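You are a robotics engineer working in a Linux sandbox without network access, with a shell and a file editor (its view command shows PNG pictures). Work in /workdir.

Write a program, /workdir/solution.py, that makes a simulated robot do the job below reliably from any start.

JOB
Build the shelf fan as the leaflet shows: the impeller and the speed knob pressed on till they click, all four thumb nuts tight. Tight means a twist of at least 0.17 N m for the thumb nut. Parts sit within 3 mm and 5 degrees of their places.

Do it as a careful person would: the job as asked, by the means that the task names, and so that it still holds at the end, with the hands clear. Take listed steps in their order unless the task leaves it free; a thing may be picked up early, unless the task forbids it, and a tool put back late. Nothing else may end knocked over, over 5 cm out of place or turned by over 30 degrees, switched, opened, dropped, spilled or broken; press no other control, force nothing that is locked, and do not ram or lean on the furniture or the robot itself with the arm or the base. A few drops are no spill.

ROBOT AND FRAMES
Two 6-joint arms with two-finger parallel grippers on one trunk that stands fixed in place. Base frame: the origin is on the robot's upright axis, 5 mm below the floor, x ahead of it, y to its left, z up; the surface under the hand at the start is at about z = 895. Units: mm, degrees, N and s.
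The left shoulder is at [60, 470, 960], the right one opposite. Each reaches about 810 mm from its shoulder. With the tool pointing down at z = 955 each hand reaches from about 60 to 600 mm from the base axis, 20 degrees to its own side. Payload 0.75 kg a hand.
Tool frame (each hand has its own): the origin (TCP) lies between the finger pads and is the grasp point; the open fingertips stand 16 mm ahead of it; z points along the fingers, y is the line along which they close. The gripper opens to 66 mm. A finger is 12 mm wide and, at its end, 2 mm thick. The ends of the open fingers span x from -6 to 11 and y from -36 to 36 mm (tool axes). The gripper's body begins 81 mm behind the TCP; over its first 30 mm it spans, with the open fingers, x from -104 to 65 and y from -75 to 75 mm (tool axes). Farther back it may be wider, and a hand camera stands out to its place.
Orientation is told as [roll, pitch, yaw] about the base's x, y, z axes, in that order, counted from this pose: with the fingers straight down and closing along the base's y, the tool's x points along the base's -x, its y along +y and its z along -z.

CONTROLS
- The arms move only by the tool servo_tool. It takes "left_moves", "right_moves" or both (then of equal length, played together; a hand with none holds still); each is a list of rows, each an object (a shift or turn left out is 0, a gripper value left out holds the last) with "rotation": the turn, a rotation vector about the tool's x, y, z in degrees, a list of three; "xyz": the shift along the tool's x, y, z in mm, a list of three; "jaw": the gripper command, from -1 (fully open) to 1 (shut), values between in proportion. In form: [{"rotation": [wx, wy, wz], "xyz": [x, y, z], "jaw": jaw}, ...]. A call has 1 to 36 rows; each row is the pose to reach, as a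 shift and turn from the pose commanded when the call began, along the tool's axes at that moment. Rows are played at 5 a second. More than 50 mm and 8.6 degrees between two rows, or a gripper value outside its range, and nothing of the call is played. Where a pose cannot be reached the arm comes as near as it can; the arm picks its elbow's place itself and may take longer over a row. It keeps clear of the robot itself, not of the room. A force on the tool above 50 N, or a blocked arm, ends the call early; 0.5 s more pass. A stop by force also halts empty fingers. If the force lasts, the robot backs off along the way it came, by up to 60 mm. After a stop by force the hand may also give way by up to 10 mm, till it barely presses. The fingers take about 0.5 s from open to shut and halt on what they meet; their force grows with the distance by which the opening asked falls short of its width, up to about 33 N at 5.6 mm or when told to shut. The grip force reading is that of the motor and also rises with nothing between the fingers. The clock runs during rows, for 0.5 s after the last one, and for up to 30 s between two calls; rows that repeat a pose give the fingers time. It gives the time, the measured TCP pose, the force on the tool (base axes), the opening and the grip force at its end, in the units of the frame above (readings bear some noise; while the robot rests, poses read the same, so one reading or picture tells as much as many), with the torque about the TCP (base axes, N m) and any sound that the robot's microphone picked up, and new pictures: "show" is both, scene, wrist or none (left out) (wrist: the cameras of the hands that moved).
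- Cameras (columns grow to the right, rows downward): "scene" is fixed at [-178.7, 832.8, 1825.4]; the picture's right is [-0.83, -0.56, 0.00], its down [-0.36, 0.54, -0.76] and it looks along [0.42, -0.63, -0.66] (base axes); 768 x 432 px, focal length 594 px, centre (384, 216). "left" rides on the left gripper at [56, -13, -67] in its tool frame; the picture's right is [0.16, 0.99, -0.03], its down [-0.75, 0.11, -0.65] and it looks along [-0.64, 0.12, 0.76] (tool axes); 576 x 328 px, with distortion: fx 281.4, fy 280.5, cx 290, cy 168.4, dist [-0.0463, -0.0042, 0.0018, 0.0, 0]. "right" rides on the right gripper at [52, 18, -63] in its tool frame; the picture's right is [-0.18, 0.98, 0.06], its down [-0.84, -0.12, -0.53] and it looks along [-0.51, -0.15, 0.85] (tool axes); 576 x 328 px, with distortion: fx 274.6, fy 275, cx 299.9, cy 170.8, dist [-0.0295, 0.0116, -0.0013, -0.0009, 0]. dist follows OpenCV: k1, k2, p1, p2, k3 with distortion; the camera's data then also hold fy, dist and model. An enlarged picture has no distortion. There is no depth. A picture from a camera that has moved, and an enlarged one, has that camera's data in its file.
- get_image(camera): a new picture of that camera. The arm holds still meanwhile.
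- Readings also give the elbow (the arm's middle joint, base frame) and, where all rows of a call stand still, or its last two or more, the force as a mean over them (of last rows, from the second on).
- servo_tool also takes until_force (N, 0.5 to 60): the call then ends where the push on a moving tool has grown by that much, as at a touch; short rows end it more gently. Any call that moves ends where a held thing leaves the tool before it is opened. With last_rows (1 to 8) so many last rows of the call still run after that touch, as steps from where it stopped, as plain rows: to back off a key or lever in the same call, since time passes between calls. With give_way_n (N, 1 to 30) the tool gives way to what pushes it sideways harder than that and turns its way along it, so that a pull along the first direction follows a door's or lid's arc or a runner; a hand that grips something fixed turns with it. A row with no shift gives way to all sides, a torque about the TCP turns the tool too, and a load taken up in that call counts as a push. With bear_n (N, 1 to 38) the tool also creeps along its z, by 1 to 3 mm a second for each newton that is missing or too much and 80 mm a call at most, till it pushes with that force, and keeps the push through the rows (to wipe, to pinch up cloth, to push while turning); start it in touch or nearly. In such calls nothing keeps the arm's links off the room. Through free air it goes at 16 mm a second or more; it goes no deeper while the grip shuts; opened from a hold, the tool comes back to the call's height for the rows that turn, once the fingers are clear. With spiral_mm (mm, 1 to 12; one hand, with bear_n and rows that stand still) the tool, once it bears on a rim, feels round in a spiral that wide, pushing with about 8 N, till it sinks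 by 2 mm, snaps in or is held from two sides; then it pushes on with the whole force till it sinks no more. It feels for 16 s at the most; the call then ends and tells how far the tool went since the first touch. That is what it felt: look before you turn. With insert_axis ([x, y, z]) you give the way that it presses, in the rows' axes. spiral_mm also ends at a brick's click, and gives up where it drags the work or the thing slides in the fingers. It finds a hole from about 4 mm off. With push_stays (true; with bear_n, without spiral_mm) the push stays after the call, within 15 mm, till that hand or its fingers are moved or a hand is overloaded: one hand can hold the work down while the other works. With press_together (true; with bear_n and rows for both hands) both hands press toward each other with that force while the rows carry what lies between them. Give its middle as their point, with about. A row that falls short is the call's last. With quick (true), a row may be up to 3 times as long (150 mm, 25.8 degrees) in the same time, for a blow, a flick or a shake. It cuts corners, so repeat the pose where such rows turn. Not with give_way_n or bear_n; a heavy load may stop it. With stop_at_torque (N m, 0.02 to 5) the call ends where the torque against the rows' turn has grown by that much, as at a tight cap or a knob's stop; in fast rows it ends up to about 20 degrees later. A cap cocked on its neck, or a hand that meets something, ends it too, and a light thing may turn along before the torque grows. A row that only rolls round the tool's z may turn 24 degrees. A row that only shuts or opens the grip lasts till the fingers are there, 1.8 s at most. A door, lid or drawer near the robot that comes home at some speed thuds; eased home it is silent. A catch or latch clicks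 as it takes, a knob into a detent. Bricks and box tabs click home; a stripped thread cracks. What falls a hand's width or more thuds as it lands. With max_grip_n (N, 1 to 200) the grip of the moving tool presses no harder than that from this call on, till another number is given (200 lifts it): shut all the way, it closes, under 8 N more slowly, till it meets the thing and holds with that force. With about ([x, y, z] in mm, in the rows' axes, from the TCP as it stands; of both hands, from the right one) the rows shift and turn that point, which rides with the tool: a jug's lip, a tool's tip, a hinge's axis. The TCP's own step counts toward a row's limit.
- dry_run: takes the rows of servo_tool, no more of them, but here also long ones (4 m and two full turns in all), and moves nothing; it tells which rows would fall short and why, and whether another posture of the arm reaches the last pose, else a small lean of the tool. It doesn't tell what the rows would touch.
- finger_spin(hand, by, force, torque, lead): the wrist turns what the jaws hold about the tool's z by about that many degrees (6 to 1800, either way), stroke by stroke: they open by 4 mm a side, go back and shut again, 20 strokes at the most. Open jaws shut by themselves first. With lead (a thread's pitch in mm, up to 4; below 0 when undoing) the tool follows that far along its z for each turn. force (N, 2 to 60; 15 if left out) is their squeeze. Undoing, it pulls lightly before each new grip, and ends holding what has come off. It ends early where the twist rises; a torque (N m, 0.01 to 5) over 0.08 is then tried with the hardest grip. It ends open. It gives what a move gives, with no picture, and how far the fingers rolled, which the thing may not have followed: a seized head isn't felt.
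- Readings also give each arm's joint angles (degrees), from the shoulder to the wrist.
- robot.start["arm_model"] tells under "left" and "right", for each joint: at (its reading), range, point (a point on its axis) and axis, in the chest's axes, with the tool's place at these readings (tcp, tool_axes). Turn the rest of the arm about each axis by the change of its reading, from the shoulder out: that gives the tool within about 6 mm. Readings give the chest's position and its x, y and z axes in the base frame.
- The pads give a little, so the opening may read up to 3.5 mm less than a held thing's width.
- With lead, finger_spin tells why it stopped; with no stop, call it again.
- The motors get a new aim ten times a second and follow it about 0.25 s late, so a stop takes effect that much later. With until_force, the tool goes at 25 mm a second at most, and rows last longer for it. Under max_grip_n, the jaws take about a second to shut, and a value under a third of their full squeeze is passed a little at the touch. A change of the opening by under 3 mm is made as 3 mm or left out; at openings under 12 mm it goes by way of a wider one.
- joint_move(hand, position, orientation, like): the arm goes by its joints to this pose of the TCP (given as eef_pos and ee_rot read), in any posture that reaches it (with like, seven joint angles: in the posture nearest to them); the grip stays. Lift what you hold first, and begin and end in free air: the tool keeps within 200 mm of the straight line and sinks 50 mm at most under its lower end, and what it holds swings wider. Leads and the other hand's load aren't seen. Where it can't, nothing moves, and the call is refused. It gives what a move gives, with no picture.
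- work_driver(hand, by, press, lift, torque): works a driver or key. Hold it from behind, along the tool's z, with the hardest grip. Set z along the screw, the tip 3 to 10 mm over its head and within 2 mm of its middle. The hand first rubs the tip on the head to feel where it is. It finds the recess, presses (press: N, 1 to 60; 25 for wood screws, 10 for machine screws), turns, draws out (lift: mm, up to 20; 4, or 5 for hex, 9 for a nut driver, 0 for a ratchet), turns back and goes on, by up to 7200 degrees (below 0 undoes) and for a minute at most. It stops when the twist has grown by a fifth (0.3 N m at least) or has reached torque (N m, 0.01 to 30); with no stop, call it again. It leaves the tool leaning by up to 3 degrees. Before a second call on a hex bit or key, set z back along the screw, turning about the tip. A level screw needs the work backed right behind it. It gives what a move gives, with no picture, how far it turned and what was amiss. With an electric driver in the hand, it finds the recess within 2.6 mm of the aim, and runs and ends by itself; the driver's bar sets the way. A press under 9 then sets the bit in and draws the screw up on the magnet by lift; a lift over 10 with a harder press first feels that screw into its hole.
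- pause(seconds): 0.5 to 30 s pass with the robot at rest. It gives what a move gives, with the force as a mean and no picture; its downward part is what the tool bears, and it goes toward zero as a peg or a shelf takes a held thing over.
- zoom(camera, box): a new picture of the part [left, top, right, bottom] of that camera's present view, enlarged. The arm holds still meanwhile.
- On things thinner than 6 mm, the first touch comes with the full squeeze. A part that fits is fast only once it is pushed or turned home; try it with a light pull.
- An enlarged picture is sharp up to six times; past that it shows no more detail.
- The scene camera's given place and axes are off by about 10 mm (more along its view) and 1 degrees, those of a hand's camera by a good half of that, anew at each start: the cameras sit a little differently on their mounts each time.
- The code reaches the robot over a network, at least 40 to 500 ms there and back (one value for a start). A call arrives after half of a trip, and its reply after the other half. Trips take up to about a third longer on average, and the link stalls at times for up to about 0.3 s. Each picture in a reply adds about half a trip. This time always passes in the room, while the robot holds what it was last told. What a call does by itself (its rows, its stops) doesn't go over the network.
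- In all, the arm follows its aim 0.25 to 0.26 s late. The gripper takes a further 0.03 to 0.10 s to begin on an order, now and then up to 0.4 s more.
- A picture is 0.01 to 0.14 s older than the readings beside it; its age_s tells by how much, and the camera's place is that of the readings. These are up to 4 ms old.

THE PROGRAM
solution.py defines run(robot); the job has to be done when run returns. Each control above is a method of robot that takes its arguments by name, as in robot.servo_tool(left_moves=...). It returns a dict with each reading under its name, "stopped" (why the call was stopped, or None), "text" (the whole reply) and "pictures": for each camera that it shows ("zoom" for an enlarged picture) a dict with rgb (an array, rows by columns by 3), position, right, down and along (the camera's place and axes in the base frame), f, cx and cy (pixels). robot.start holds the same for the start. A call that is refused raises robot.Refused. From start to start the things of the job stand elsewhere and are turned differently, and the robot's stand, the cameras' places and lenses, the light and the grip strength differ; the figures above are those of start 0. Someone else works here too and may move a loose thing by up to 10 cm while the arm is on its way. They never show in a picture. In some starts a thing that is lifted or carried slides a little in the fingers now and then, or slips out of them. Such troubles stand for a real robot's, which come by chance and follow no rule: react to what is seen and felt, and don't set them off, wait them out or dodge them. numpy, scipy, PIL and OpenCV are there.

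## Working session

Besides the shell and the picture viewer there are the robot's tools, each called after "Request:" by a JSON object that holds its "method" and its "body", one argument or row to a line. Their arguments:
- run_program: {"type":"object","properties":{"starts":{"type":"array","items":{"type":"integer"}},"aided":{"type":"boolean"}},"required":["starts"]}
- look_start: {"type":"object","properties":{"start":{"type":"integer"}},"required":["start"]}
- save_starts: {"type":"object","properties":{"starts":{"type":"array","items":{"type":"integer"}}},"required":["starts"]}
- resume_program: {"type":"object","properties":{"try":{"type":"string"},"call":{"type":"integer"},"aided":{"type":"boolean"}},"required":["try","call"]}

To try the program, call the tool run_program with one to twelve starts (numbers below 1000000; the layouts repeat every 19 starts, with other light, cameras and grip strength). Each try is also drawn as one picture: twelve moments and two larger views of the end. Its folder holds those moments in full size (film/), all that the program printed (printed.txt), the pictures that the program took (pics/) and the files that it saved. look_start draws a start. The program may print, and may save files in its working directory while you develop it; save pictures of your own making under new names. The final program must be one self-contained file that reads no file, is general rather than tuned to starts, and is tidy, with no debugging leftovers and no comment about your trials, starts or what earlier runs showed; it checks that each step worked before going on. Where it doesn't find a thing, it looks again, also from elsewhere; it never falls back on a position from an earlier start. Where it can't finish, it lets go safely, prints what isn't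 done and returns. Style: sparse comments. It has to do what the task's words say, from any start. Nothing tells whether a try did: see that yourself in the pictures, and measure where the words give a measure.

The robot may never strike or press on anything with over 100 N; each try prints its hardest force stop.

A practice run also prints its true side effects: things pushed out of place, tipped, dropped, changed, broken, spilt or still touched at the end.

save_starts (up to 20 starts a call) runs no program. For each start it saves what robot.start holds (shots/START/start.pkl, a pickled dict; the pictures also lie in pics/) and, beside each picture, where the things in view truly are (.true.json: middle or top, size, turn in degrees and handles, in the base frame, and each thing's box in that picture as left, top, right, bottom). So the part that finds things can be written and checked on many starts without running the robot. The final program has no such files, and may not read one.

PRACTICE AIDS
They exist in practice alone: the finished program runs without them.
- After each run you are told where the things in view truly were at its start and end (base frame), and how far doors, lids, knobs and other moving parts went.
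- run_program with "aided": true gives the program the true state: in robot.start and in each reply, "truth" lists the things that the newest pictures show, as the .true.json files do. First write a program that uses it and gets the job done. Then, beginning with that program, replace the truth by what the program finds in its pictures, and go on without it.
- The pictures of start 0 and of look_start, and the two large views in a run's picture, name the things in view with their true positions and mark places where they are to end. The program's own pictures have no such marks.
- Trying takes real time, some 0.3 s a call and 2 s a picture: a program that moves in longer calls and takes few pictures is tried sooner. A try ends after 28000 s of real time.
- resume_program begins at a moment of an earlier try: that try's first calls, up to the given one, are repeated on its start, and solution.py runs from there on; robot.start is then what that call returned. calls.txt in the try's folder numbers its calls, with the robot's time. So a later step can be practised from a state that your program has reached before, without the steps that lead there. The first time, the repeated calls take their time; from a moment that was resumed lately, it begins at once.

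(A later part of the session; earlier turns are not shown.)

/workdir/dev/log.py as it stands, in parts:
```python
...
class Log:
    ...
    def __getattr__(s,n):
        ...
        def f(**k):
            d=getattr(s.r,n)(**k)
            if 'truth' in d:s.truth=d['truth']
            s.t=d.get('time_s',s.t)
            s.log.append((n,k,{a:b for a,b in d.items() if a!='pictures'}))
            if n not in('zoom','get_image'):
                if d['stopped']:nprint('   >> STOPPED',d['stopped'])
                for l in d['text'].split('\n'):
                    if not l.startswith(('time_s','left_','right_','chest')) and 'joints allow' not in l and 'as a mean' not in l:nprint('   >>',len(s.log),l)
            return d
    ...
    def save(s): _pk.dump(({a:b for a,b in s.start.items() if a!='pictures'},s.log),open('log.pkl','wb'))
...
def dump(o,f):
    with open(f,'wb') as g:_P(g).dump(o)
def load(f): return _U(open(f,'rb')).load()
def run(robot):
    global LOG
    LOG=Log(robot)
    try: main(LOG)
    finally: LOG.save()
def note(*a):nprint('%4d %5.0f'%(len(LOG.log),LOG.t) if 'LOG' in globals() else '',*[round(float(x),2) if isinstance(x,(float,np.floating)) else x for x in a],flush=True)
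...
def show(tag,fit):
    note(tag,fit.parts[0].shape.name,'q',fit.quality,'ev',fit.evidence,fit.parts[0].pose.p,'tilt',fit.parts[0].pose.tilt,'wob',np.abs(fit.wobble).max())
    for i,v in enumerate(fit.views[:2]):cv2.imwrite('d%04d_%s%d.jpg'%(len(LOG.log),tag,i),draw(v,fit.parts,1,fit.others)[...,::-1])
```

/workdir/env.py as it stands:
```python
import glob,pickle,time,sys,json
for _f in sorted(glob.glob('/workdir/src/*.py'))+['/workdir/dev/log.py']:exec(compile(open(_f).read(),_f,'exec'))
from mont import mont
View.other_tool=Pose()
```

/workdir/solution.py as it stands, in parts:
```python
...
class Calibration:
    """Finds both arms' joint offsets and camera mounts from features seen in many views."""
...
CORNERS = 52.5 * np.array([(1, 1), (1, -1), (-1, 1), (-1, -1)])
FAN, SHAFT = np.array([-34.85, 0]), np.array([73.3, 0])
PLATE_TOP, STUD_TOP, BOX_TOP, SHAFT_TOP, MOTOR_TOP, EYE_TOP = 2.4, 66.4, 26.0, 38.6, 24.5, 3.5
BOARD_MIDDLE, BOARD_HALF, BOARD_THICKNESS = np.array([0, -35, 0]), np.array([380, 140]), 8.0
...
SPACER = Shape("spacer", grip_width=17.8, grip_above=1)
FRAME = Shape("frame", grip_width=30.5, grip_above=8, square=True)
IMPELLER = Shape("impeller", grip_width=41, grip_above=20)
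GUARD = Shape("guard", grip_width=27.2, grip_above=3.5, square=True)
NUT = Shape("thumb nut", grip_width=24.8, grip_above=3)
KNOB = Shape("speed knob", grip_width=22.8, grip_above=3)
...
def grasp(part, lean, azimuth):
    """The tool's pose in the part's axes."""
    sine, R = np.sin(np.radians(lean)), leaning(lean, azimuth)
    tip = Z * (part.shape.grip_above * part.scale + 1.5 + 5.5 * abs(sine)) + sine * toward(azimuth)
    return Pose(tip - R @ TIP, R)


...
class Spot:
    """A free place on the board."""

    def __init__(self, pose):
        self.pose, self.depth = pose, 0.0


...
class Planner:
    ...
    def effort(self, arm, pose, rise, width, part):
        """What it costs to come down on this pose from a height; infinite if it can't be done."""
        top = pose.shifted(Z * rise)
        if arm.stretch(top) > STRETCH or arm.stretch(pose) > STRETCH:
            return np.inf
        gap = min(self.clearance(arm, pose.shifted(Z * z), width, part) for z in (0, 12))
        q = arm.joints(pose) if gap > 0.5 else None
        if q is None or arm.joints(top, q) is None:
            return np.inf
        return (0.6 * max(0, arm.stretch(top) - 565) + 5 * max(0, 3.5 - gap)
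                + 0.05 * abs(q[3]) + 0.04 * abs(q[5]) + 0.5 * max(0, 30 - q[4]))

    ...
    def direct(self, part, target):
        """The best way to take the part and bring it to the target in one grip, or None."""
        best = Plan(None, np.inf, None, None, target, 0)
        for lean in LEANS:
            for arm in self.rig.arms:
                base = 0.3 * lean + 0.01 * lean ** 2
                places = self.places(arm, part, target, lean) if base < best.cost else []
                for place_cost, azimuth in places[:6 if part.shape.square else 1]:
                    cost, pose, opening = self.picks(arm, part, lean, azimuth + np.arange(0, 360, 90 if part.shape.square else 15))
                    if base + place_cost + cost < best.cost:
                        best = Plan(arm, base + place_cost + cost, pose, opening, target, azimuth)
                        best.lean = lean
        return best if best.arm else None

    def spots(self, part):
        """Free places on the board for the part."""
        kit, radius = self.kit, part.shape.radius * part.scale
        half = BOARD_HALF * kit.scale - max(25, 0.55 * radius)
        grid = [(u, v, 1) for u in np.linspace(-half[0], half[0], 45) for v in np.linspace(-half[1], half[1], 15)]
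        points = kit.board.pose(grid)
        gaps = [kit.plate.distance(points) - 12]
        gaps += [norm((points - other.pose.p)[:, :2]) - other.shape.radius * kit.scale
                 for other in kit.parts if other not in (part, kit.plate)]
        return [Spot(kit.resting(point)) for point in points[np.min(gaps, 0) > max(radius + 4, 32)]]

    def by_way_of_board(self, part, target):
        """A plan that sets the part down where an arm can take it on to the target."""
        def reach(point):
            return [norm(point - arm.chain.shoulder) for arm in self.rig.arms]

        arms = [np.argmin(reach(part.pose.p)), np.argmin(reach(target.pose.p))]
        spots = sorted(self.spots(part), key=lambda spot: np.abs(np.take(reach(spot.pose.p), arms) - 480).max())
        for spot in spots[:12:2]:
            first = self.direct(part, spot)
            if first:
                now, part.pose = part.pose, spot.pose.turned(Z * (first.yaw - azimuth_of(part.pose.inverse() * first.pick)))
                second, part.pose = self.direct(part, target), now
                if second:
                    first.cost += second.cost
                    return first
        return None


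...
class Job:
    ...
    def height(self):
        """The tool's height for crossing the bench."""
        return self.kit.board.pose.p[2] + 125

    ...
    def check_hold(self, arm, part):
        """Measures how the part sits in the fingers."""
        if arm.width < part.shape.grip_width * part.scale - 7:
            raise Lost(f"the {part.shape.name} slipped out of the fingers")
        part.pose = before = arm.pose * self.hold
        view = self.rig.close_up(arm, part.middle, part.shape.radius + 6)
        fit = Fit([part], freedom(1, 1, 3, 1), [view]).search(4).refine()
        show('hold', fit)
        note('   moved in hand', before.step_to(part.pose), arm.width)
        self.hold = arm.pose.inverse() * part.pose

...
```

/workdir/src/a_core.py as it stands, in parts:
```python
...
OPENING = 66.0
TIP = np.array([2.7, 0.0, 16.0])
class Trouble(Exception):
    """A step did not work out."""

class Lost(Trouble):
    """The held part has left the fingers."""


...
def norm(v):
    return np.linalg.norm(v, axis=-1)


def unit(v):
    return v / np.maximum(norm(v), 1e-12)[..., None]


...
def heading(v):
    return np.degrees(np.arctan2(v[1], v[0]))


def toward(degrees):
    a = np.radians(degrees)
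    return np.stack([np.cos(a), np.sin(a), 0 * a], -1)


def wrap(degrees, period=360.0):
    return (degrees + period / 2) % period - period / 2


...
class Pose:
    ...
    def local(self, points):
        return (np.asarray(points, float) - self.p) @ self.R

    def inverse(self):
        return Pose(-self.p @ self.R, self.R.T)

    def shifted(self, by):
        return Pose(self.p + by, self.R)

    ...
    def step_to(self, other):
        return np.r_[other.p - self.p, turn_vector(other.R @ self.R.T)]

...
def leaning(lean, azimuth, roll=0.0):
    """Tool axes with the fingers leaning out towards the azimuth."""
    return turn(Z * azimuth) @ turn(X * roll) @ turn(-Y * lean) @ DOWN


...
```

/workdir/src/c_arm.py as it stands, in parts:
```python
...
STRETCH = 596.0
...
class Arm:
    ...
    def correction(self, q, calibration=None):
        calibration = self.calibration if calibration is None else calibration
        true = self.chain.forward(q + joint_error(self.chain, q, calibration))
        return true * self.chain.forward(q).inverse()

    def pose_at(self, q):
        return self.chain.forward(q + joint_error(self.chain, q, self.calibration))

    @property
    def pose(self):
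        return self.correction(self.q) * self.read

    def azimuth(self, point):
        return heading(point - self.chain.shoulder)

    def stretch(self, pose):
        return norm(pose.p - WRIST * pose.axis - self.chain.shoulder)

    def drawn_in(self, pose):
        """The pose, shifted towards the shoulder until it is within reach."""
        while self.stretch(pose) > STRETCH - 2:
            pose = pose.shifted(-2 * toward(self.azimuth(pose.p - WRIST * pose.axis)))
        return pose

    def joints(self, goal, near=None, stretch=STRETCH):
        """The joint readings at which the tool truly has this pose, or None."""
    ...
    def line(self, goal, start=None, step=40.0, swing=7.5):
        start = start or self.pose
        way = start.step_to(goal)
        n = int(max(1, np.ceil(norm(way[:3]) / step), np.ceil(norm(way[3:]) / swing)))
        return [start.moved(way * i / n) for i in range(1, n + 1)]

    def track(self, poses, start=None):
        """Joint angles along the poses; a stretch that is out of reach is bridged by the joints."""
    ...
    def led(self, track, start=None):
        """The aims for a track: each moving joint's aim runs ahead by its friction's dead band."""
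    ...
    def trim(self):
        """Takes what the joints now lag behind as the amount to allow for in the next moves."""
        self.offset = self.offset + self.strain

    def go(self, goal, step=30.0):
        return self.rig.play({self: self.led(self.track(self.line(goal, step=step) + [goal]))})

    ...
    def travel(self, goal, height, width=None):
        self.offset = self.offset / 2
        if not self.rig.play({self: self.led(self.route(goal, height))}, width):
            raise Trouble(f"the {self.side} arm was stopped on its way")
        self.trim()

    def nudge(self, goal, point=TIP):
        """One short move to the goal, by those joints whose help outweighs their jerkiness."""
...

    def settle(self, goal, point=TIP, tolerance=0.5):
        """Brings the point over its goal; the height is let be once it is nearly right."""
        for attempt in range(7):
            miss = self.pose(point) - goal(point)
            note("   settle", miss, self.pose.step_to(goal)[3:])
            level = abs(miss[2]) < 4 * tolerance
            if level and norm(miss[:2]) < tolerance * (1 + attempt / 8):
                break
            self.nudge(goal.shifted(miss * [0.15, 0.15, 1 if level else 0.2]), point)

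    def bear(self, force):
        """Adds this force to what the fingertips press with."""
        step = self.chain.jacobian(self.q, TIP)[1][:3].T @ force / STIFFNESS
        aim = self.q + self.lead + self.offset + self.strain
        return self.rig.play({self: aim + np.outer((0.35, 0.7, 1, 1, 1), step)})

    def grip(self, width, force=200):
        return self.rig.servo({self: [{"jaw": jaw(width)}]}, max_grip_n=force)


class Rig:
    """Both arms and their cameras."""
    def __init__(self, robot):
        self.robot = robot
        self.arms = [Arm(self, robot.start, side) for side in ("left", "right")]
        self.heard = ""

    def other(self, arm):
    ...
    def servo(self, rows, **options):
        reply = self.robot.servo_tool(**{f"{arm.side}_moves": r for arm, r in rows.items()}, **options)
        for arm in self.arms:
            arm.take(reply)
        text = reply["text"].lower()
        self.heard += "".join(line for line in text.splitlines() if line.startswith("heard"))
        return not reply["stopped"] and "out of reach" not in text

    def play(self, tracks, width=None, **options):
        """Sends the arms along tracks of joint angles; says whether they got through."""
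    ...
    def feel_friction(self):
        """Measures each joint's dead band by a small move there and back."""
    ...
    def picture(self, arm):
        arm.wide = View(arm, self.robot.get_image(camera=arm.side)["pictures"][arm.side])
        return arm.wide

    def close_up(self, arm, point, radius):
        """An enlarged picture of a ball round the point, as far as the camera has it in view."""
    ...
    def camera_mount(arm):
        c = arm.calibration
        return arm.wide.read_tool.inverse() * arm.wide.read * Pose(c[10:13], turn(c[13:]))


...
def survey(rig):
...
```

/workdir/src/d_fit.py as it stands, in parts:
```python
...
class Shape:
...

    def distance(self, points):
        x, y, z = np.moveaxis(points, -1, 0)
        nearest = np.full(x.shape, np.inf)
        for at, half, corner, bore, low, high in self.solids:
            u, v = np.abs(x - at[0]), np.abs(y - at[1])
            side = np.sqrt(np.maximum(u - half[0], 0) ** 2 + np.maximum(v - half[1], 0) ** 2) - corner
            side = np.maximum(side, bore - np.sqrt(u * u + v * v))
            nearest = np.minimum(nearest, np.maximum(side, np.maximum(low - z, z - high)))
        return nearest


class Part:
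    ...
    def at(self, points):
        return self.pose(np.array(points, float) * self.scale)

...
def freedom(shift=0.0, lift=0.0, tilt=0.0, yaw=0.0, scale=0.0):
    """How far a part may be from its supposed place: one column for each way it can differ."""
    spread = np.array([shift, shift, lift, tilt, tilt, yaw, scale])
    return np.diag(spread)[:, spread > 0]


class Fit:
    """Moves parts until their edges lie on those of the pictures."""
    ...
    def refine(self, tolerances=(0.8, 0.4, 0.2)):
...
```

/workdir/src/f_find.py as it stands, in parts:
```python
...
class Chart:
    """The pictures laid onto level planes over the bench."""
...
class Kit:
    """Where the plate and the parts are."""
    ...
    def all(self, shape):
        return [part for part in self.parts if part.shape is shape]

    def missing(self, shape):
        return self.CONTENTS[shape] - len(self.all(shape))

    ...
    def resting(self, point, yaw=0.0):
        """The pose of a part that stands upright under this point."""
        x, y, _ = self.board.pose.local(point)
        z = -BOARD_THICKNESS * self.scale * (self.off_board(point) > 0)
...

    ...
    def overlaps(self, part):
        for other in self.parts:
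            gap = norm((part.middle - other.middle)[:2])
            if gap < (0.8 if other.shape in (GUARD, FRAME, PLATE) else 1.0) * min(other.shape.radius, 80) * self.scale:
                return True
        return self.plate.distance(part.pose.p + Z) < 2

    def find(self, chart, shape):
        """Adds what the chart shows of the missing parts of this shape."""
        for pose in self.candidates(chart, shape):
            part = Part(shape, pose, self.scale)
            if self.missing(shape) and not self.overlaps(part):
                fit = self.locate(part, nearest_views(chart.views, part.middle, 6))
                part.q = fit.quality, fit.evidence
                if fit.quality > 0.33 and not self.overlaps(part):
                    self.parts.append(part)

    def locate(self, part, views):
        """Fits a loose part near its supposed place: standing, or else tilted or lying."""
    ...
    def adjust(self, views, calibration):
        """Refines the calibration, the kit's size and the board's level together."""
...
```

```bash
cd /workdir && cp -r src src_old && cat > src/g_plan.py <<'E'


# ---------------------------------------------------------------- planning grasps

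LEANS = (0, 6, 12, 17, 22, 26, 30, 34, 37, 40)
HOVER = 5.0


def hand_points(arm, width):
    """Points on the hand's outside, in tool axes, and the room that each needs."""
    fingers = []
    for back in np.r_[0:40:3, 40:98:7]:
        inner, half = width / 2 + 0.11 * min(back, 45), np.interp(back, [0, 60], [5.5, 28])
        thickness = np.interp(back, [0, 32, 42, 60], [2.5, 12.5, 21, 25])
        for y, spread in ((inner, half), (inner + thickness / 2, 0.9 * half), (inner + thickness, 0.8 * half)):
            fingers += [TIP + (x, side * y, -back) for x in np.linspace(-spread, spread, 5) for side in (1, -1)]
    body = [(x, y, z) for x in (-36, 36) for y in range(-75, 76, 10) for z in (-81, -105, -130)]
    body += [(x, y, -81) for x in (-104, -85, -60, 50, 65) for y in range(-25, 26, 10)]
    body += list(arm.rig.camera_mount(arm)([(x, y, -2) for x in (-12, -4, 4, 12) for y in (-12, 0, 12)]))
    return np.array(fingers + body), np.repeat([0, 4], [len(fingers), len(body)])


def grasp(part, lean, azimuth):
    """The tool's pose in the part's axes."""
    sine, R = np.sin(np.radians(lean)), leaning(lean, azimuth)
    tip = Z * (part.shape.grip_above * part.scale + 1.5 + 5.5 * abs(sine)) + sine * toward(azimuth)
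    if abs(lean) > LEANS[-1]:
        tip = Z * (part.shape.height + part.shape.grip_above) * part.scale / 2 + 3.5 * R[:, 2]
    return Pose(tip - R @ TIP, R)


def resting_tilt(lean):
    """The tilt in which a part can be set down when the fingers lean this much against its axis."""
    return np.sign(lean) * (0 if abs(lean) < 62 else 90 if abs(lean) < 145 else 180)


class Seat:
    """Where a part belongs, with the heights of its foot: at home, let go, and first touching."""

    def __init__(self, plate, shape, at, home, loose, entry):
        self.plate, self.shape, self.place = plate, shape, np.r_[at, home]
        self.loose, self.depth = (loose - home) * plate.scale, (entry - home) * plate.scale
        self.part, self.done = None, False

    @property
    def pose(self):
        return Pose(self.plate.at(self.place), self.plate.pose.R)


class Spot:
    """A free place on the board."""

    def __init__(self, pose):
        self.pose, self.loose, self.depth = pose, 0.0, 0.0


class Plan:
    """One pick and place: hold is the part's pose in the tool's axes, lie that in the target's."""

    def __init__(self, arm, part, cost, hold, opening):
        self.arm, self.part, self.cost, self.hold, self.opening = arm, part, cost, hold, opening
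        self.target = self.lie = None

    @property
    def depth(self):
        return max(0.0, self.target.depth - self.lie.p[2])

    @property
    def risen(self):
        return self.target.pose.local(self.arm.pose(self.hold.p))[2] - self.lie.p[2]

    def pick(self, rise=0.0):
        return (self.part.pose * self.hold.inverse()).shifted(Z * rise)

    def place(self, rise=0.0):
        return self.target.pose * self.lie.shifted(Z * rise) * self.hold.inverse()


def cheapest(plans):
    return min((plan for plan in plans if plan and plan.cost < np.inf), key=lambda plan: plan.cost, default=None)


class Planner:
    def __init__(self, rig, kit):
        self.rig, self.kit, self.hands = rig, kit, {}

    def clearance(self, arm, pose, part, spare=8):
        width = round(part.width + spare)
        if (arm, width) not in self.hands:
            self.hands[arm, width] = hand_points(arm, width)
        points, room = self.hands[arm, width]
        points, board = pose(points), self.kit.board
        heights = board.pose.local(points)[:, 2] + BOARD_THICKNESS * board.scale - room
        if not 0 < heights.min() < 95:
            return heights.min()
        points, room = points[heights < 95], room[heights < 95]
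        return min((other.distance(points) - room).min() + 3 * (other is board) for other in self.kit.parts + [board]
                   if other is not part and norm(other.pose.p - pose.p) < other.shape.radius + 190 or other is board)

    def effort(self, arm, pose, rise, part, spare=8):
        """What it costs to come down on this pose from a height; infinite if it can't be done."""
        top = pose.shifted(Z * rise)
        if max(arm.stretch(top), arm.stretch(pose)) > STRETCH or pose.tilt < 128 or abs(pose.R[2, 1]) > 0.3:
            return np.inf
        gap = min(self.clearance(arm, pose.shifted(Z * z), part, spare) for z in (0, 12))
        q = arm.joints(pose) if gap > 0.5 else None
        if q is None or arm.joints(top, q) is None:
            return np.inf
        return (0.6 * max(0, arm.stretch(top) - 565) + 5 * max(0, 3.5 - gap) + 20 * abs(pose.R[2, 1])
                + 0.05 * abs(q[3]) + 0.04 * abs(q[5]) + 0.5 * max(0, 30 - q[4]))

    def take(self, arm, part, lean, azimuths):
        """The cheapest way to take the part, or None."""
        plans = []
        for azimuth in azimuths:
            tool = grasp(part, lean, azimuth)
            for spare, extra in ((12, 0), (6, 5)):
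                cost = self.effort(arm, part.pose * tool, 25, part, spare) + extra
                plans.append(Plan(arm, part, cost + 0.3 * abs(lean) + 0.01 * lean ** 2, tool.inverse(), part.width + spare))
                if cost < 5:
                    break
        return cheapest(plans)

    def places(self, arm, part, target, lean):
        """Cost, azimuth and height of the ways to let the part go at the target, cheapest first."""
        ways = []
        slides = np.arange(0, max(1, target.depth - 20), 6) if part.shape is SPACER else [0]
        for azimuth in arm.azimuth(target.pose.p) - target.pose.yaw + np.arange(-60, 61, 10):
            for height in target.loose + np.array(slides):
                pose = target.pose * grasp(part, lean, azimuth).shifted(Z * height)
                cost = self.effort(arm, pose, target.depth - height + HOVER + 6, part)
                ways.append((cost + 0.4 * height, azimuth, height))
                if cost < np.inf:
                    break
        return sorted(way for way in ways if way[0] < np.inf)

    def direct(self, part, target):
        """The best way to take the part and bring it to the target in one grip, or None."""
        best = None
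        for lean in LEANS:
            if best and best.cost < 0.3 * lean + 0.01 * lean ** 2:
                break
            for arm in self.rig.arms:
                for cost, azimuth, height in self.places(arm, part, target, lean)[:6 if part.shape.square else 1]:
                    plan = self.take(arm, part, lean, azimuth + np.arange(0, 360, 90 if part.shape.square else 15))
                    if plan:
                        plan.target, plan.lie = target, grasp(part, lean, azimuth).shifted(Z * height) * plan.hold
                        plan.cost += cost
                        best = cheapest([best, plan])
        return best

    def spots(self, part):
        """Free places on the board for the part."""
        kit, radius = self.kit, part.shape.radius * part.scale
        half = BOARD_HALF * kit.scale - max(25, 0.55 * radius)
        grid = [(u, v, 1) for u in np.linspace(-half[0], half[0], 45) for v in np.linspace(-half[1], half[1], 15)]
        points = kit.board.pose(grid)
        gaps = [kit.plate.distance(points) - 12]
        gaps += [norm((points - other.pose.p)[:, :2]) - other.shape.radius * kit.scale
                 for other in kit.parts if other not in (part, kit.plate)]
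        return [Spot(kit.resting(point)) for point in points[np.min(gaps, 0) > max(radius + 4, 32)]]

    def by_way_of_board(self, part, target):
        """A plan that sets the part down where an arm can take it on to the target."""
        def reach(point):
            return [norm(point - arm.chain.shoulder) for arm in self.rig.arms]

        arms = [np.argmin(reach(part.pose.p)), np.argmin(reach(target.pose.p))]
        spots = sorted(self.spots(part), key=lambda spot: np.abs(np.take(reach(spot.pose.p), arms) - 480).max())
        for spot in spots[:12:2]:
            first = self.direct(part, spot)
            if first:
                now, part.pose = part.pose, spot.pose * first.lie
                second, part.pose = self.direct(part, target), now
                if second:
                    return first
        return None

    def aside(self, part, away_from=None):
        """A plan that only sets the part down elsewhere, more upright if it has toppled."""
        leans = LEANS if part.pose.tilt < 8 else range(-175, 180, 10)
        plan = cheapest(self.take(arm, part, lean, range(0, 360, 15)) for arm in self.rig.arms for lean in leans)
        return plan and self.park(plan, away_from)

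    def park(self, plan, away_from=None):
        """Makes a free place within easy reach the plan's target."""
        arm, part, axis = plan.arm, plan.part, plan.hold.axis
        lean = heading(-axis[[2, 0]])
        lean = np.clip(lean - resting_tilt(lean), -LEANS[-1] - 3, LEANS[-1] + 3)
        spots = [spot for spot in self.spots(part)
                 if away_from is None or norm(spot.pose.p - away_from) > part.shape.radius + 90]
        for spot in sorted(spots, key=lambda spot: abs(norm(spot.pose.p - arm.chain.shoulder) - 400))[:60]:
            ways = []
            for swing in range(-150, 151, 30):
                R = leaning(lean, arm.azimuth(spot.pose.p) - spot.pose.yaw + swing) @ plan.hold.R
                lie = Pose(Z * part.scale * (part.shape.radius * norm(R[:2, 2]) - min(0, part.shape.height * R[2, 2])), R)
                ways.append((self.effort(arm, spot.pose * lie * plan.hold.inverse(), 25, part), lie))
            cost, lie = min(ways, key=lambda way: way[0])
            if cost < 20:
                plan.target, plan.lie = spot, lie
                return plan
        return None

    def sweep(self, seat):
        """Arm, lean and the azimuths between which the hand can turn farthest round a seated part."""
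        runs = []
        for arm in self.rig.arms:
            for lean in LEANS:
                run = []
                for azimuth in arm.azimuth(seat.pose.p) - seat.pose.yaw + np.arange(-110, 111, 10):
                    pose = seat.pose * grasp(seat.part, lean, azimuth)
                    run = run + [azimuth] if self.effort(arm, pose, 8, seat.part) < 34 else []
                    runs.append((10 * len(run) - 1.5 * lean, arm, lean, run))
        _, arm, lean, run = max(runs, key=lambda entry: (len(entry[3]) > 2, len(entry[3]) > 0, entry[0]))
        if not run:
            raise Trouble(f"no hand gets at the {seat.shape.name} on its seat")
        return arm, lean, run[0], run[-1]
E
cat > src/h_job.py <<'E'


# ---------------------------------------------------------------- the job

TIGHT = 0.17
SEEN = 0.3


class Job:
    def __init__(self, robot):
        self.rig, self.seats = Rig(robot), []
        self.part = self.carried = None

    @property
    def height(self):
        """The tool's height for crossing the bench."""
        return self.kit.board.pose.p[2] + 125

    @property
    def loose(self):
        built = [self.kit.plate] + [seat.part for seat in self.seats]
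        return [part for part in self.kit.parts if part not in built]

    def nearer_arm(self, point):
        return min(self.rig.arms, key=lambda arm: norm(point - arm.chain.shoulder))

    def withdraw(self, arm):
        rest = Pose((260, 400 * arm.sign, self.height + 60), leaning(0, -20 * arm.sign))
        if norm(arm.pose.p - rest.p) > 30:
            arm.travel(rest, self.height)

    def reach(self, arm, pose, width=None):
        self.withdraw(self.rig.other(arm))
        arm.travel(arm.drawn_in(pose), self.height, width)

    # ------------------------------------------------------------ looking

    def get_bearings(self):
        views = survey(self.rig)
        self.rig.feel_friction()
        calibration = Calibration(self.rig.arms)
        calibration.fit(views)
        chart = Chart(views)
        kit = self.kit = Kit(chart)
        for shape in kit.CONTENTS:
            kit.find(chart, shape)
        for arm in self.rig.arms[::-1]:
            views += [self.look(arm, kit.plate.at((u, 0, 25)), 100, swing) for u, swing in ((0, -25), (-35, 25))]
        fit = kit.adjust(views, calibration)
        note('adjust', fit.quality, kit.scale, [a.slack for a in self.rig.arms], [s.name for s in kit.CONTENTS if kit.missing(s)])
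        self.planner = Planner(self.rig, kit)
        studs = sorted(FAN + CORNERS, key=lambda at: -kit.plate.at(np.r_[at, 0])[0])
        self.seats = [Seat(kit.plate, shape, at, *heights) for shape, places, heights in (
            (SPACER, studs, (PLATE_TOP, 3.4, STUD_TOP)),
            (FRAME, [FAN], (14.4, 15.4, STUD_TOP)),
            (IMPELLER, [FAN], (21.0, 22.8, 52.4)),
            (GUARD, [FAN], (52.4, 53.4, STUD_TOP)),
            (NUT, studs, (55.9, 60.9, STUD_TOP)),
            (KNOB, [SHAFT], (27.0, 29.0, SHAFT_TOP))) for at in places]

    def face(self, arm, point, radius, swing=0, lean=0):
        """Takes the camera to where it sees a ball round the point past the fingertips."""
        camera = self.rig.camera_mount(arm).p
        for slant in range(lean, 46, 5):
            R = leaning(slant, arm.azimuth(point) + swing)
            sight = R @ unit(TIP + X * (10 + radius / 4) - camera)
            distance = max(110 + radius, (point[2] - (R @ camera)[2] - self.height + 15) / sight[2])
            pose = Pose(point - R @ camera - distance * sight, R)
            if arm.joints(pose) is not None:
                break
        self.reach(arm, pose, OPENING)

    def look(self, arm, point, radius, swing=0, lean=0):
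        self.face(arm, point, radius, swing, lean)
        return self.rig.close_up(arm, point, radius)

    def inspect(self, part):
        """Looks closely at a loose part; says whether it is there."""
        arm, middle = self.nearer_arm(part.middle), part.middle
        views = [self.look(arm, middle, part.shape.radius + 14, swing, lean) for swing, lean in ((35, 20), (-15, 0))]
        fit = self.kit.locate(part, views)
        show('inspect', fit)
        return fit.quality > SEEN

    def search(self, shape, near):
        """Looks for one more part of this shape, first near the point, then all over the bench."""
        kit = self.kit
        grid = [kit.board.at((u, v, 0)) for u in np.linspace(-1, 1, 7) * BOARD_HALF[0] for v in (-140, -10, 120)]
        for point in [kit.resting(near).p] + sorted(grid, key=lambda p: norm(p - near)):
            arm, views, known = self.nearer_arm(point), [], len(kit.parts)
            for swing in (35, -50):
                self.face(arm, point, 110, swing)
                views.append(self.rig.picture(arm))
            for group in (views, views[:1], views[1:]):
                kit.find(Chart(group, point[:2] - 160, point[:2] + 160), shape)
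            note('search', point, [p.pose.p for p in kit.parts[known:]])
            for part in kit.parts[known:]:
                if not self.inspect(part):
                    kit.parts.remove(part)
            if len(kit.parts) > known:
                return

    def refit(self, part, view, free):
        """Corrects the part's pose by one more picture, if that shows it."""
        before = part.pose
        fit = Fit([part], free, [view], self.kit.parts).search(4).refine()
        show('refit', fit)
        note('   by', before.step_to(part.pose))
        if fit.quality < SEEN - 0.05:
            part.pose = before
        return part.pose is not before

    def glance(self, arm, part, lift=0.3):
        view = self.rig.close_up(arm, part.middle, part.shape.radius + 8)
        if not self.refit(part, view, freedom(1.2, lift, 0.1, 0.5)):
            raise Trouble(f"the {part.shape.name} is not where it was")

    def follow_plate(self, arm):
        plate, before = self.kit.plate, self.kit.plate.pose
        self.refit(plate, self.rig.picture(arm), freedom(1.5, 0.4, 0, 0.4))
        for seat in self.seats:
            if seat.part:
                seat.part.pose = plate.pose * before.inverse() * seat.part.pose

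    def is_seated(self, seat, part, rise):
        """Looks whether the part sits on the seat, no higher than this."""
        arm = self.nearer_arm(seat.pose.p)
        arm = min(self.rig.arms, key=lambda a: (norm(a.pose.p - seat.pose.p) > 150, a is not arm))
        for swing in (0, -35, 35):
            part.pose = seat.pose.shifted(Z * rise / 2)
            view = self.look(arm, part.middle, part.shape.radius + 12, swing)
            self.follow_plate(arm)
            seen = self.refit(part, view, freedom(1, 2, 1, 0.5))
            offset = seat.pose.local(part.pose.p)
            note('seated?', seen, offset, part.pose.tilt)
            if seen and norm(offset[:2]) < 2.5 and offset[2] < rise + 2 and part.pose.tilt < 5:
                return True
            arm = self.nearer_arm(seat.pose.p)
        return False

    # ------------------------------------------------------------ handling

    def pick(self, plan):
        arm, part = plan.arm, plan.part
        self.reach(arm, plan.pick(part.shape.height - part.shape.grip_above + 5), plan.opening)
        self.glance(arm, part)
        arm.settle(plan.pick(12), tolerance=2, level=8)
        arm.nudge(plan.pick(3))
        arm.nudge(plan.pick())
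        arm.settle(plan.pick(), tolerance=1)
        note('at pick', plan.pick().step_to(arm.pose), arm.force)
        if norm(arm.pose(TIP) - plan.pick()(TIP)) > 4:
            raise Trouble(f"the fingers did not get round the {part.shape.name}")
        arm.grip(0)
        self.carried, plan.hold = plan, arm.pose.inverse() * part.pose
        arm.go(arm.drawn_in(plan.pick(25)), 10)

    def holds(self, plan):
        plan.part.pose = plan.arm.pose * plan.hold
        return plan.arm.width > 3

    def check_hold(self, plan):
        """Measures how the part sits in the fingers."""
        arm, part = plan.arm, plan.part
        if not self.holds(plan):
            raise Trouble(f"the {part.shape.name} is not in the fingers")
        view, before = self.rig.close_up(arm, part.middle, part.shape.radius + 8), part.pose
        near, far = (Fit([Part(part.shape, before, part.scale)], k * freedom(1, 1, 3, 1.5), [view]).search(4 * k).refine()
                     for k in (1, 3))
        fit = far if far.quality > near.quality + 0.03 else near
        show('hold', fit)
        note('   moved in hand', before.step_to(fit.parts[0].pose), arm.width, near.quality, far.quality)
        if fit.quality < SEEN:
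            raise Trouble(f"the {part.shape.name} sits badly in the fingers")
        part.pose = fit.parts[0].pose
        plan.hold = arm.pose.inverse() * part.pose

    def lower(self, plan, aside):
        """Lowers the held part to its target, or till it bears."""
        arm, shortfall, free = plan.arm, 0.0, plan.arm.offset
        while plan.risen > 0.8 and shortfall < (14 if arm.force[2] < 6.5 else 1) and self.holds(plan):
            before = plan.risen
            aim = max(0.0, before - (3 if before > plan.depth - 4 or before < 5 else min(10, before - 2)))
            arm.nudge(plan.place(aim).shifted(aside * (before > plan.depth - 3)), plan.hold.p)
            if plan.risen > (aim + before) / 2 or arm.force[2] > 6.5:
                shortfall += max(plan.risen - aim, 0.5)
            else:
                shortfall, free = 0.0, arm.offset
            note('  lower', aim, plan.target.pose.local(arm.pose(plan.hold.p)), arm.force, shortfall)
        arm.offset = free

    def put(self, plan):
        arm, part = plan.arm, plan.part
        hover = plan.depth + HOVER
        self.reach(arm, plan.place(hover + 12))
        for aside in [np.zeros(3)] * 2 + list(1.3 * toward(np.array([0, 180, 90, 270]))):
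            if isinstance(plan.target, Seat):
                self.check_hold(plan)
                self.follow_plate(arm)
                if self.planner.clearance(arm, plan.place(), part) < -1.5:
                    raise Trouble(f"the {part.shape.name} has turned in the fingers")
            if plan.risen > hover + 8:
                arm.nudge(arm.drawn_in(plan.place(hover + 5)), plan.hold.p)
            arm.settle(plan.place(hover).shifted(aside), plan.hold.p, 0.5 if plan.depth else 3)
            self.lower(plan, aside)
            if plan.risen < max(2.0, plan.depth - 30) or not plan.depth:
                break
            note('BLOCKED', plan.risen)
            arm.go(plan.place(hover + 3), 8)
            arm.trim()
        else:
            raise Trouble(f"the {part.shape.name} does not go onto its seat")
        if arm.force[2] > 5:
            arm.go(arm.pose)
        self.holds(plan)
        arm.grip(part.width + 8)
        self.carried = None
        arm.go(arm.drawn_in(plan.place(max(hover, 15) + 8)), 10)

    def let_go(self):
        """Sets down what is held, and lifts the hands off the work."""
        plan = self.carried
        if plan:
            plan.arm.grip(0)
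            if self.holds(plan) and self.planner.park(plan):
                self.put(plan)
            elif not self.holds(plan):
                plan.part.pose, self.carried = self.kit.resting(plan.part.middle, plan.part.pose.yaw), None
        for arm in self.rig.arms:
            if arm.pose.p[2] < self.height - 20:
                arm.go(arm.pose)
                arm.grip(arm.width + 8)
                arm.go(arm.drawn_in(arm.pose.shifted(Z * (self.height - arm.pose.p[2]))), 15)

    # ------------------------------------------------------------ fastening

    def press(self, seat):
        """Pushes on the part's top with shut fingers till it clicks."""
        part, (arm, lean, low, high) = seat.part, self.planner.sweep(seat)
        R = seat.pose.R @ leaning(lean, (low + high) / 2)
        touch = Pose(part.at(Z * part.shape.height) - R @ (TIP + X * min(4, lean)), R)
        note('press', arm.side, lean, high - low)
        self.reach(arm, touch.shifted(Z * 12), 0)
        arm.settle(touch.shifted(Z * 4), tolerance=1)
        arm.nudge(touch)
        for _ in range(16):
            if self.rig.clicked or arm.force[2] > 42 or not arm.bear(-4 * Z):
                break
            note('  bear', touch.step_to(arm.pose), arm.force)
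        arm.go(arm.pose)
        arm.go(arm.drawn_in(touch.shifted(Z * 20)), 10)
        if not self.rig.clicked:
            raise Trouble(f"the {part.shape.name} did not click")

    def screw(self, seat):
        """Runs the nut down stroke by stroke, till a short turn in a fresh grip meets the full twist."""
        def hand(azimuth):
            return Pose(nut.pose.p, seat.pose.R) * grasp(nut, lean, azimuth)

        def swing(poses, **options):
            through = self.rig.play({arm: arm.led(arm.track(poses + 2 * poses[-1:]))}, quick=True, **options)
            return through, (arm.torque + np.cross(arm.pose.p - nut.pose.p, arm.force) / 1000) @ seat.pose.axis

        nut, (arm, lean, low, high) = seat.part, self.planner.sweep(seat)
        note('screw', arm.side, lean, high - low)
        self.reach(arm, hand(high).shifted(Z * 16), nut.width + 10)
        stiff, drags = False, [0.0]
        for _ in range(int(3600 / max(high - low, 40)) + 8):
            self.glance(arm, nut, 0.8)
            arm.settle(hand(high), tolerance=1.3)
            note('  at', hand(high).step_to(arm.pose), 'nut', seat.pose.local(nut.pose.p))
            arm.grip(0)
            start, stroke = arm.pose, 12 if stiff else high - low
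            shares = np.linspace(0, 1, int(stroke / 20) + 4)[1:]
            through, twist = swing([start.turned(-stroke * s * seat.pose.axis, nut.pose.p).shifted(-Z * s) for s in shares],
                                   **({} if stiff else {"stop_at_torque": TIGHT + 0.03}))
            turned = wrap(heading(start.R[:, 1]) - heading(arm.pose.R[:, 1]) - stroke / 2) + stroke / 2
            note('  stroke', stiff, through, 'turned', turned, 'twist', twist, 'drag', np.median(drags), arm.force, arm.torque, arm.width)
            arm.grip(nut.width + 10)
            resisted = twist - np.median(drags) > TIGHT + 0.04
            if stiff and resisted:
                arm.go(arm.drawn_in(arm.pose.shifted(Z * 25)), 10)
                return
            stiff = resisted or not through
            drags.append(-swing([hand(high - turned * s) for s in np.linspace(1, 0, int(turned / 20) + 3)[1:]])[1])
            arm.trim()
        raise Trouble("a thumb nut did not get tight")

    # ------------------------------------------------------------ the leaflet's steps

    def next_plan(self, seat):
        """The move that brings a part onto the seat, or nearer to it, or clears the way for it."""
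        def on_hand():
            return [part for part in self.loose if part.shape is seat.shape]

        planner = self.planner
        if not on_hand():
            self.search(seat.shape, max(self.loose + [self.kit.board], key=lambda part: part.shape.height).middle)
        if not on_hand():
            raise Missing(f"a {seat.shape.name} was not found")
        plan = cheapest(planner.direct(part, seat) for part in on_hand())
        part = self.part = plan.part if plan else min(on_hand(), key=lambda part: part.middle[0])
        if not self.inspect(part):
            raise Trouble(f"the {part.shape.name} is not where it was")
        plan = planner.direct(part, seat) or planner.by_way_of_board(part, seat) or planner.aside(part)
        for other in sorted(self.loose, key=lambda other: other.distance(part.middle)):
            if not plan and other is not part and other.distance(part.middle) < 100:
                self.part = other
                plan = self.inspect(other) and planner.aside(other, part.middle)
        if not plan:
            raise Trouble(f"no hand gets at the {part.shape.name}")
        note('PLAN', plan.part.shape.name, plan.arm.side, 'lean', 180 - plan.hold.tilt, 'cost', plan.cost, type(plan.target).__name__, plan.target.pose.p, plan.lie.p[2])
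        return plan

    def advance(self, seat):
        if not seat.part:
            plan = self.next_plan(seat)
            self.pick(plan)
            self.rig.clicked = False
            if plan.target is not seat:
                self.check_hold(plan)
            self.put(plan)
            if plan.target is not seat:
                return
            if not self.is_seated(seat, plan.part, seat.loose):
                raise Trouble(f"the {seat.shape.name} is not on its seat")
            seat.part = plan.part
        if seat.shape in (IMPELLER, KNOB, NUT):
            self.screw(seat) if seat.shape is NUT else self.press(seat)
            if not self.is_seated(seat, seat.part, 0):
                raise Trouble(f"the {seat.shape.name} is not home")
        seat.done = True

    def recover(self, seat):
        """Frees the hands and finds out where the last part has got to."""
        self.let_go()
        part, self.part = self.part, None
        if part:
            place = part.pose
            near = part.shape is seat.shape and norm((place.p - seat.pose.p)[:2]) < 15
            seat.part = None
            if near and self.is_seated(seat, part, seat.loose):
                seat.part = self.part = part
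                return
            part.pose = place
            if not self.inspect(part):
                self.kit.parts.remove(part)
                self.search(part.shape, place.p)

    def fill(self, seat):
        trouble = None
        for _ in range(12):
            try:
                if trouble:
                    self.recover(seat)
                trouble = None
                self.advance(seat)
            except Missing:
                raise
            except Trouble as error:
                trouble = error
                print(f"Trying again: {trouble}.")
                note('TROUBLE', trouble)
            if seat.done:
                return
        raise Trouble(f"the {seat.shape.name} could not be fitted")

    def build(self):
        if not self.seats:
            self.get_bearings()
        for seat in self.seats:
            if not seat.done:
                checkpoint(self)
                self.fill(seat)

    def finish(self):
        if self.seats:
            self.let_go()
            for arm in self.rig.arms:
                self.withdraw(arm)


def run(robot):
    job = Job(robot)
    for stage in (job.build, job.finish):
        try:
            stage()
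        except (Trouble, robot.Refused) as trouble:
            print(f"Stopped: {trouble}.")
    left = [seat.shape.name for seat in job.seats if not seat.done] if job.seats else ["all parts"]
    print("Not fitted: " + ", ".join(left) + "." if left else "The fan is built.")
E
python3 - <<'E'
import re
def sub(f,a,b):
    s=open(f).read();assert s.count(a)==1,(f,a,s.count(a));open(f,'w').write(s.replace(a,b))
sub('src/a_core.py','''class Lost(Trouble):
    """The held part has left the fingers."""''','''class Missing(Trouble):
    """A part is nowhere to be seen."""''')
sub('src/c_arm.py','def settle(self, goal, point=TIP, tolerance=0.5):','def settle(self, goal, point=TIP, tolerance=0.5, level=2.0):')
sub('src/c_arm.py','''            level = abs(miss[2]) < 4 * tolerance
            if level and norm(miss[:2]) < tolerance * (1 + attempt / 8):
                break
            self.nudge(goal.shifted(miss * [0.15, 0.15, 1 if level else 0.2]), point)''','''            even = abs(miss[2]) < level
            if even and norm(miss[:2]) < tolerance * (1 + attempt / 8) or self.force[2] > 15:
                break
            self.nudge(goal.shifted(miss * [0.15, 0.15, 1 if even else 0.2]), point)''')
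sub('src/c_arm.py','        self.heard = ""\n','        self.clicked = False\n')
sub('src/c_arm.py','''        text = reply["text"].lower()
        self.heard += "".join(line for line in text.splitlines() if line.startswith("heard"))
        return not reply["stopped"] and "out of reach" not in text''','''        self.clicked |= any(sound in str(reply.get("heard")) for sound in ("snap", "click"))
        return not reply["stopped"] and "out of reach" not in reply["text"]''')
sub('src/d_fit.py','''    def distance(self, points):
        return self.shape.distance(self.pose''','''    @property
    def width(self):
        return self.shape.grip_width * self.scale

    def distance(self, points):
        return self.shape.distance(self.pose''')
sub('src/f_find.py','''                part.q = fit.quality, fit.evidence
''','')
sub('src/f_find.py','''        return self.plate.distance(part.pose.p + Z) < 2
''','''        return self.plate.distance(part.pose.p + Z) < 2 or self.board.pose.local(part.pose.p)[1] > BOARD_HALF[1] + 50
''')
s=open('dev/log.py').read()
s=s.replace('''def run(robot):
    global LOG
    LOG=Log(robot)
    try: main(LOG)
    finally: LOG.save()''','''real_run=run
def main(robot): real_run(robot)
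def run(robot):
    global LOG
    LOG=Log(robot)
    try: main(LOG)
    finally: LOG.save();note('END')
def checkpoint(job):
    n=len(LOG.log)+globals().get('BASE',0);note('=== seat',sum(s.done for s in job.seats),'call',n);h=job.planner.hands;job.planner.hands={};dump(job,'job_%d.pkl'%n);job.planner.hands=h''')
s=s.replace("and 'as a mean' not in l:","and 'as a mean' not in l and 'stops so far' not in l:")
open('dev/log.py','w').write(s)
E
cat > mk.sh <<'E'
# bash mk.sh            -> whole job with logging ; bash mk.sh TRY CALL -> resume from a checkpoint
cat src/*.py dev/log.py > solution.py
if [ -n "$2" ]; then cat >> solution.py <<F
BASE=$2
_Job=Job
def main(robot):
    global Job
    job=load('/workdir/runs/$1/job_$2.pkl');job.rig.robot=robot
    n=sum(s.done for s in job.seats);job.seats=job.seats[:n+${3:-12}]
    init=_Job.__init__;_Job.__init__=lambda s,r:s.__dict__.update(job.__dict__)
    real_run(robot)
F
fi
E
bash mk.sh && python3 -c "
exec(open('env.py').read())
job=load('/workdir/runs/015_start7/job0.pkl');kit=job.kit;P=Planner(job.rig,kit)
seats=[Seat(kit.plate, shape, at, *heights) for shape, places, heights in (
            (SPACER, FAN+CORNERS, (PLATE_TOP, 3.4, STUD_TOP)),
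            (FRAME, [FAN], (14.4, 15.4, STUD_TOP)),
            (IMPELLER, [FAN], (21.0, 22.8, 52.4)),
            (GUARD, [FAN], (52.4, 53.4, STUD_TOP)),
            (NUT, FAN+CORNERS, (55.9, 60.9, STUD_TOP)),
            (KNOB, [SHAFT], (27.0, 29.0, SHAFT_TOP))) for at in places]
used=[]
for s in seats:
    p=[p for p in kit.all(s.shape) if p not in used][0];used.append(p)
    for k in range(3):
        t=time.time();pl=P.direct(p,s) or P.by_way_of_board(p,s) or P.aside(p)
        print(s.shape.name,pl.arm.side,round(180-pl.hold.tilt),round(pl.cost),type(pl.target).__name__,pl.target.pose.p,pl.lie.p,round(pl.lie.yaw,1),round(time.time()-t,2))
        p.pose=pl.target.pose*pl.lie
        if pl.target is s:break
    p.pose=s.pose;s.part=p
    if s.shape in(NUT,KNOB,IMPELLER):
        t=time.time();a,l,lo,hi=P.sweep(s);print('   sweep',a.side,l,hi-lo,time.time()-t)
"
```

```text
Traceback (most recent call last):
  File "<string>", line 3, in <module>
    job=load('/workdir/runs/015_start7/job0.pkl');kit=job.kit;P=Planner(job.rig,kit)
  File "/workdir/dev/log.py", line 36, in load
    def load(f): return _U(open(f,'rb')).load()
                           ~~~~^^^^^^^^
FileNotFoundError: [Errno 2] No such file or directory: '/workdir/runs/015_start7/job0.pkl'
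```

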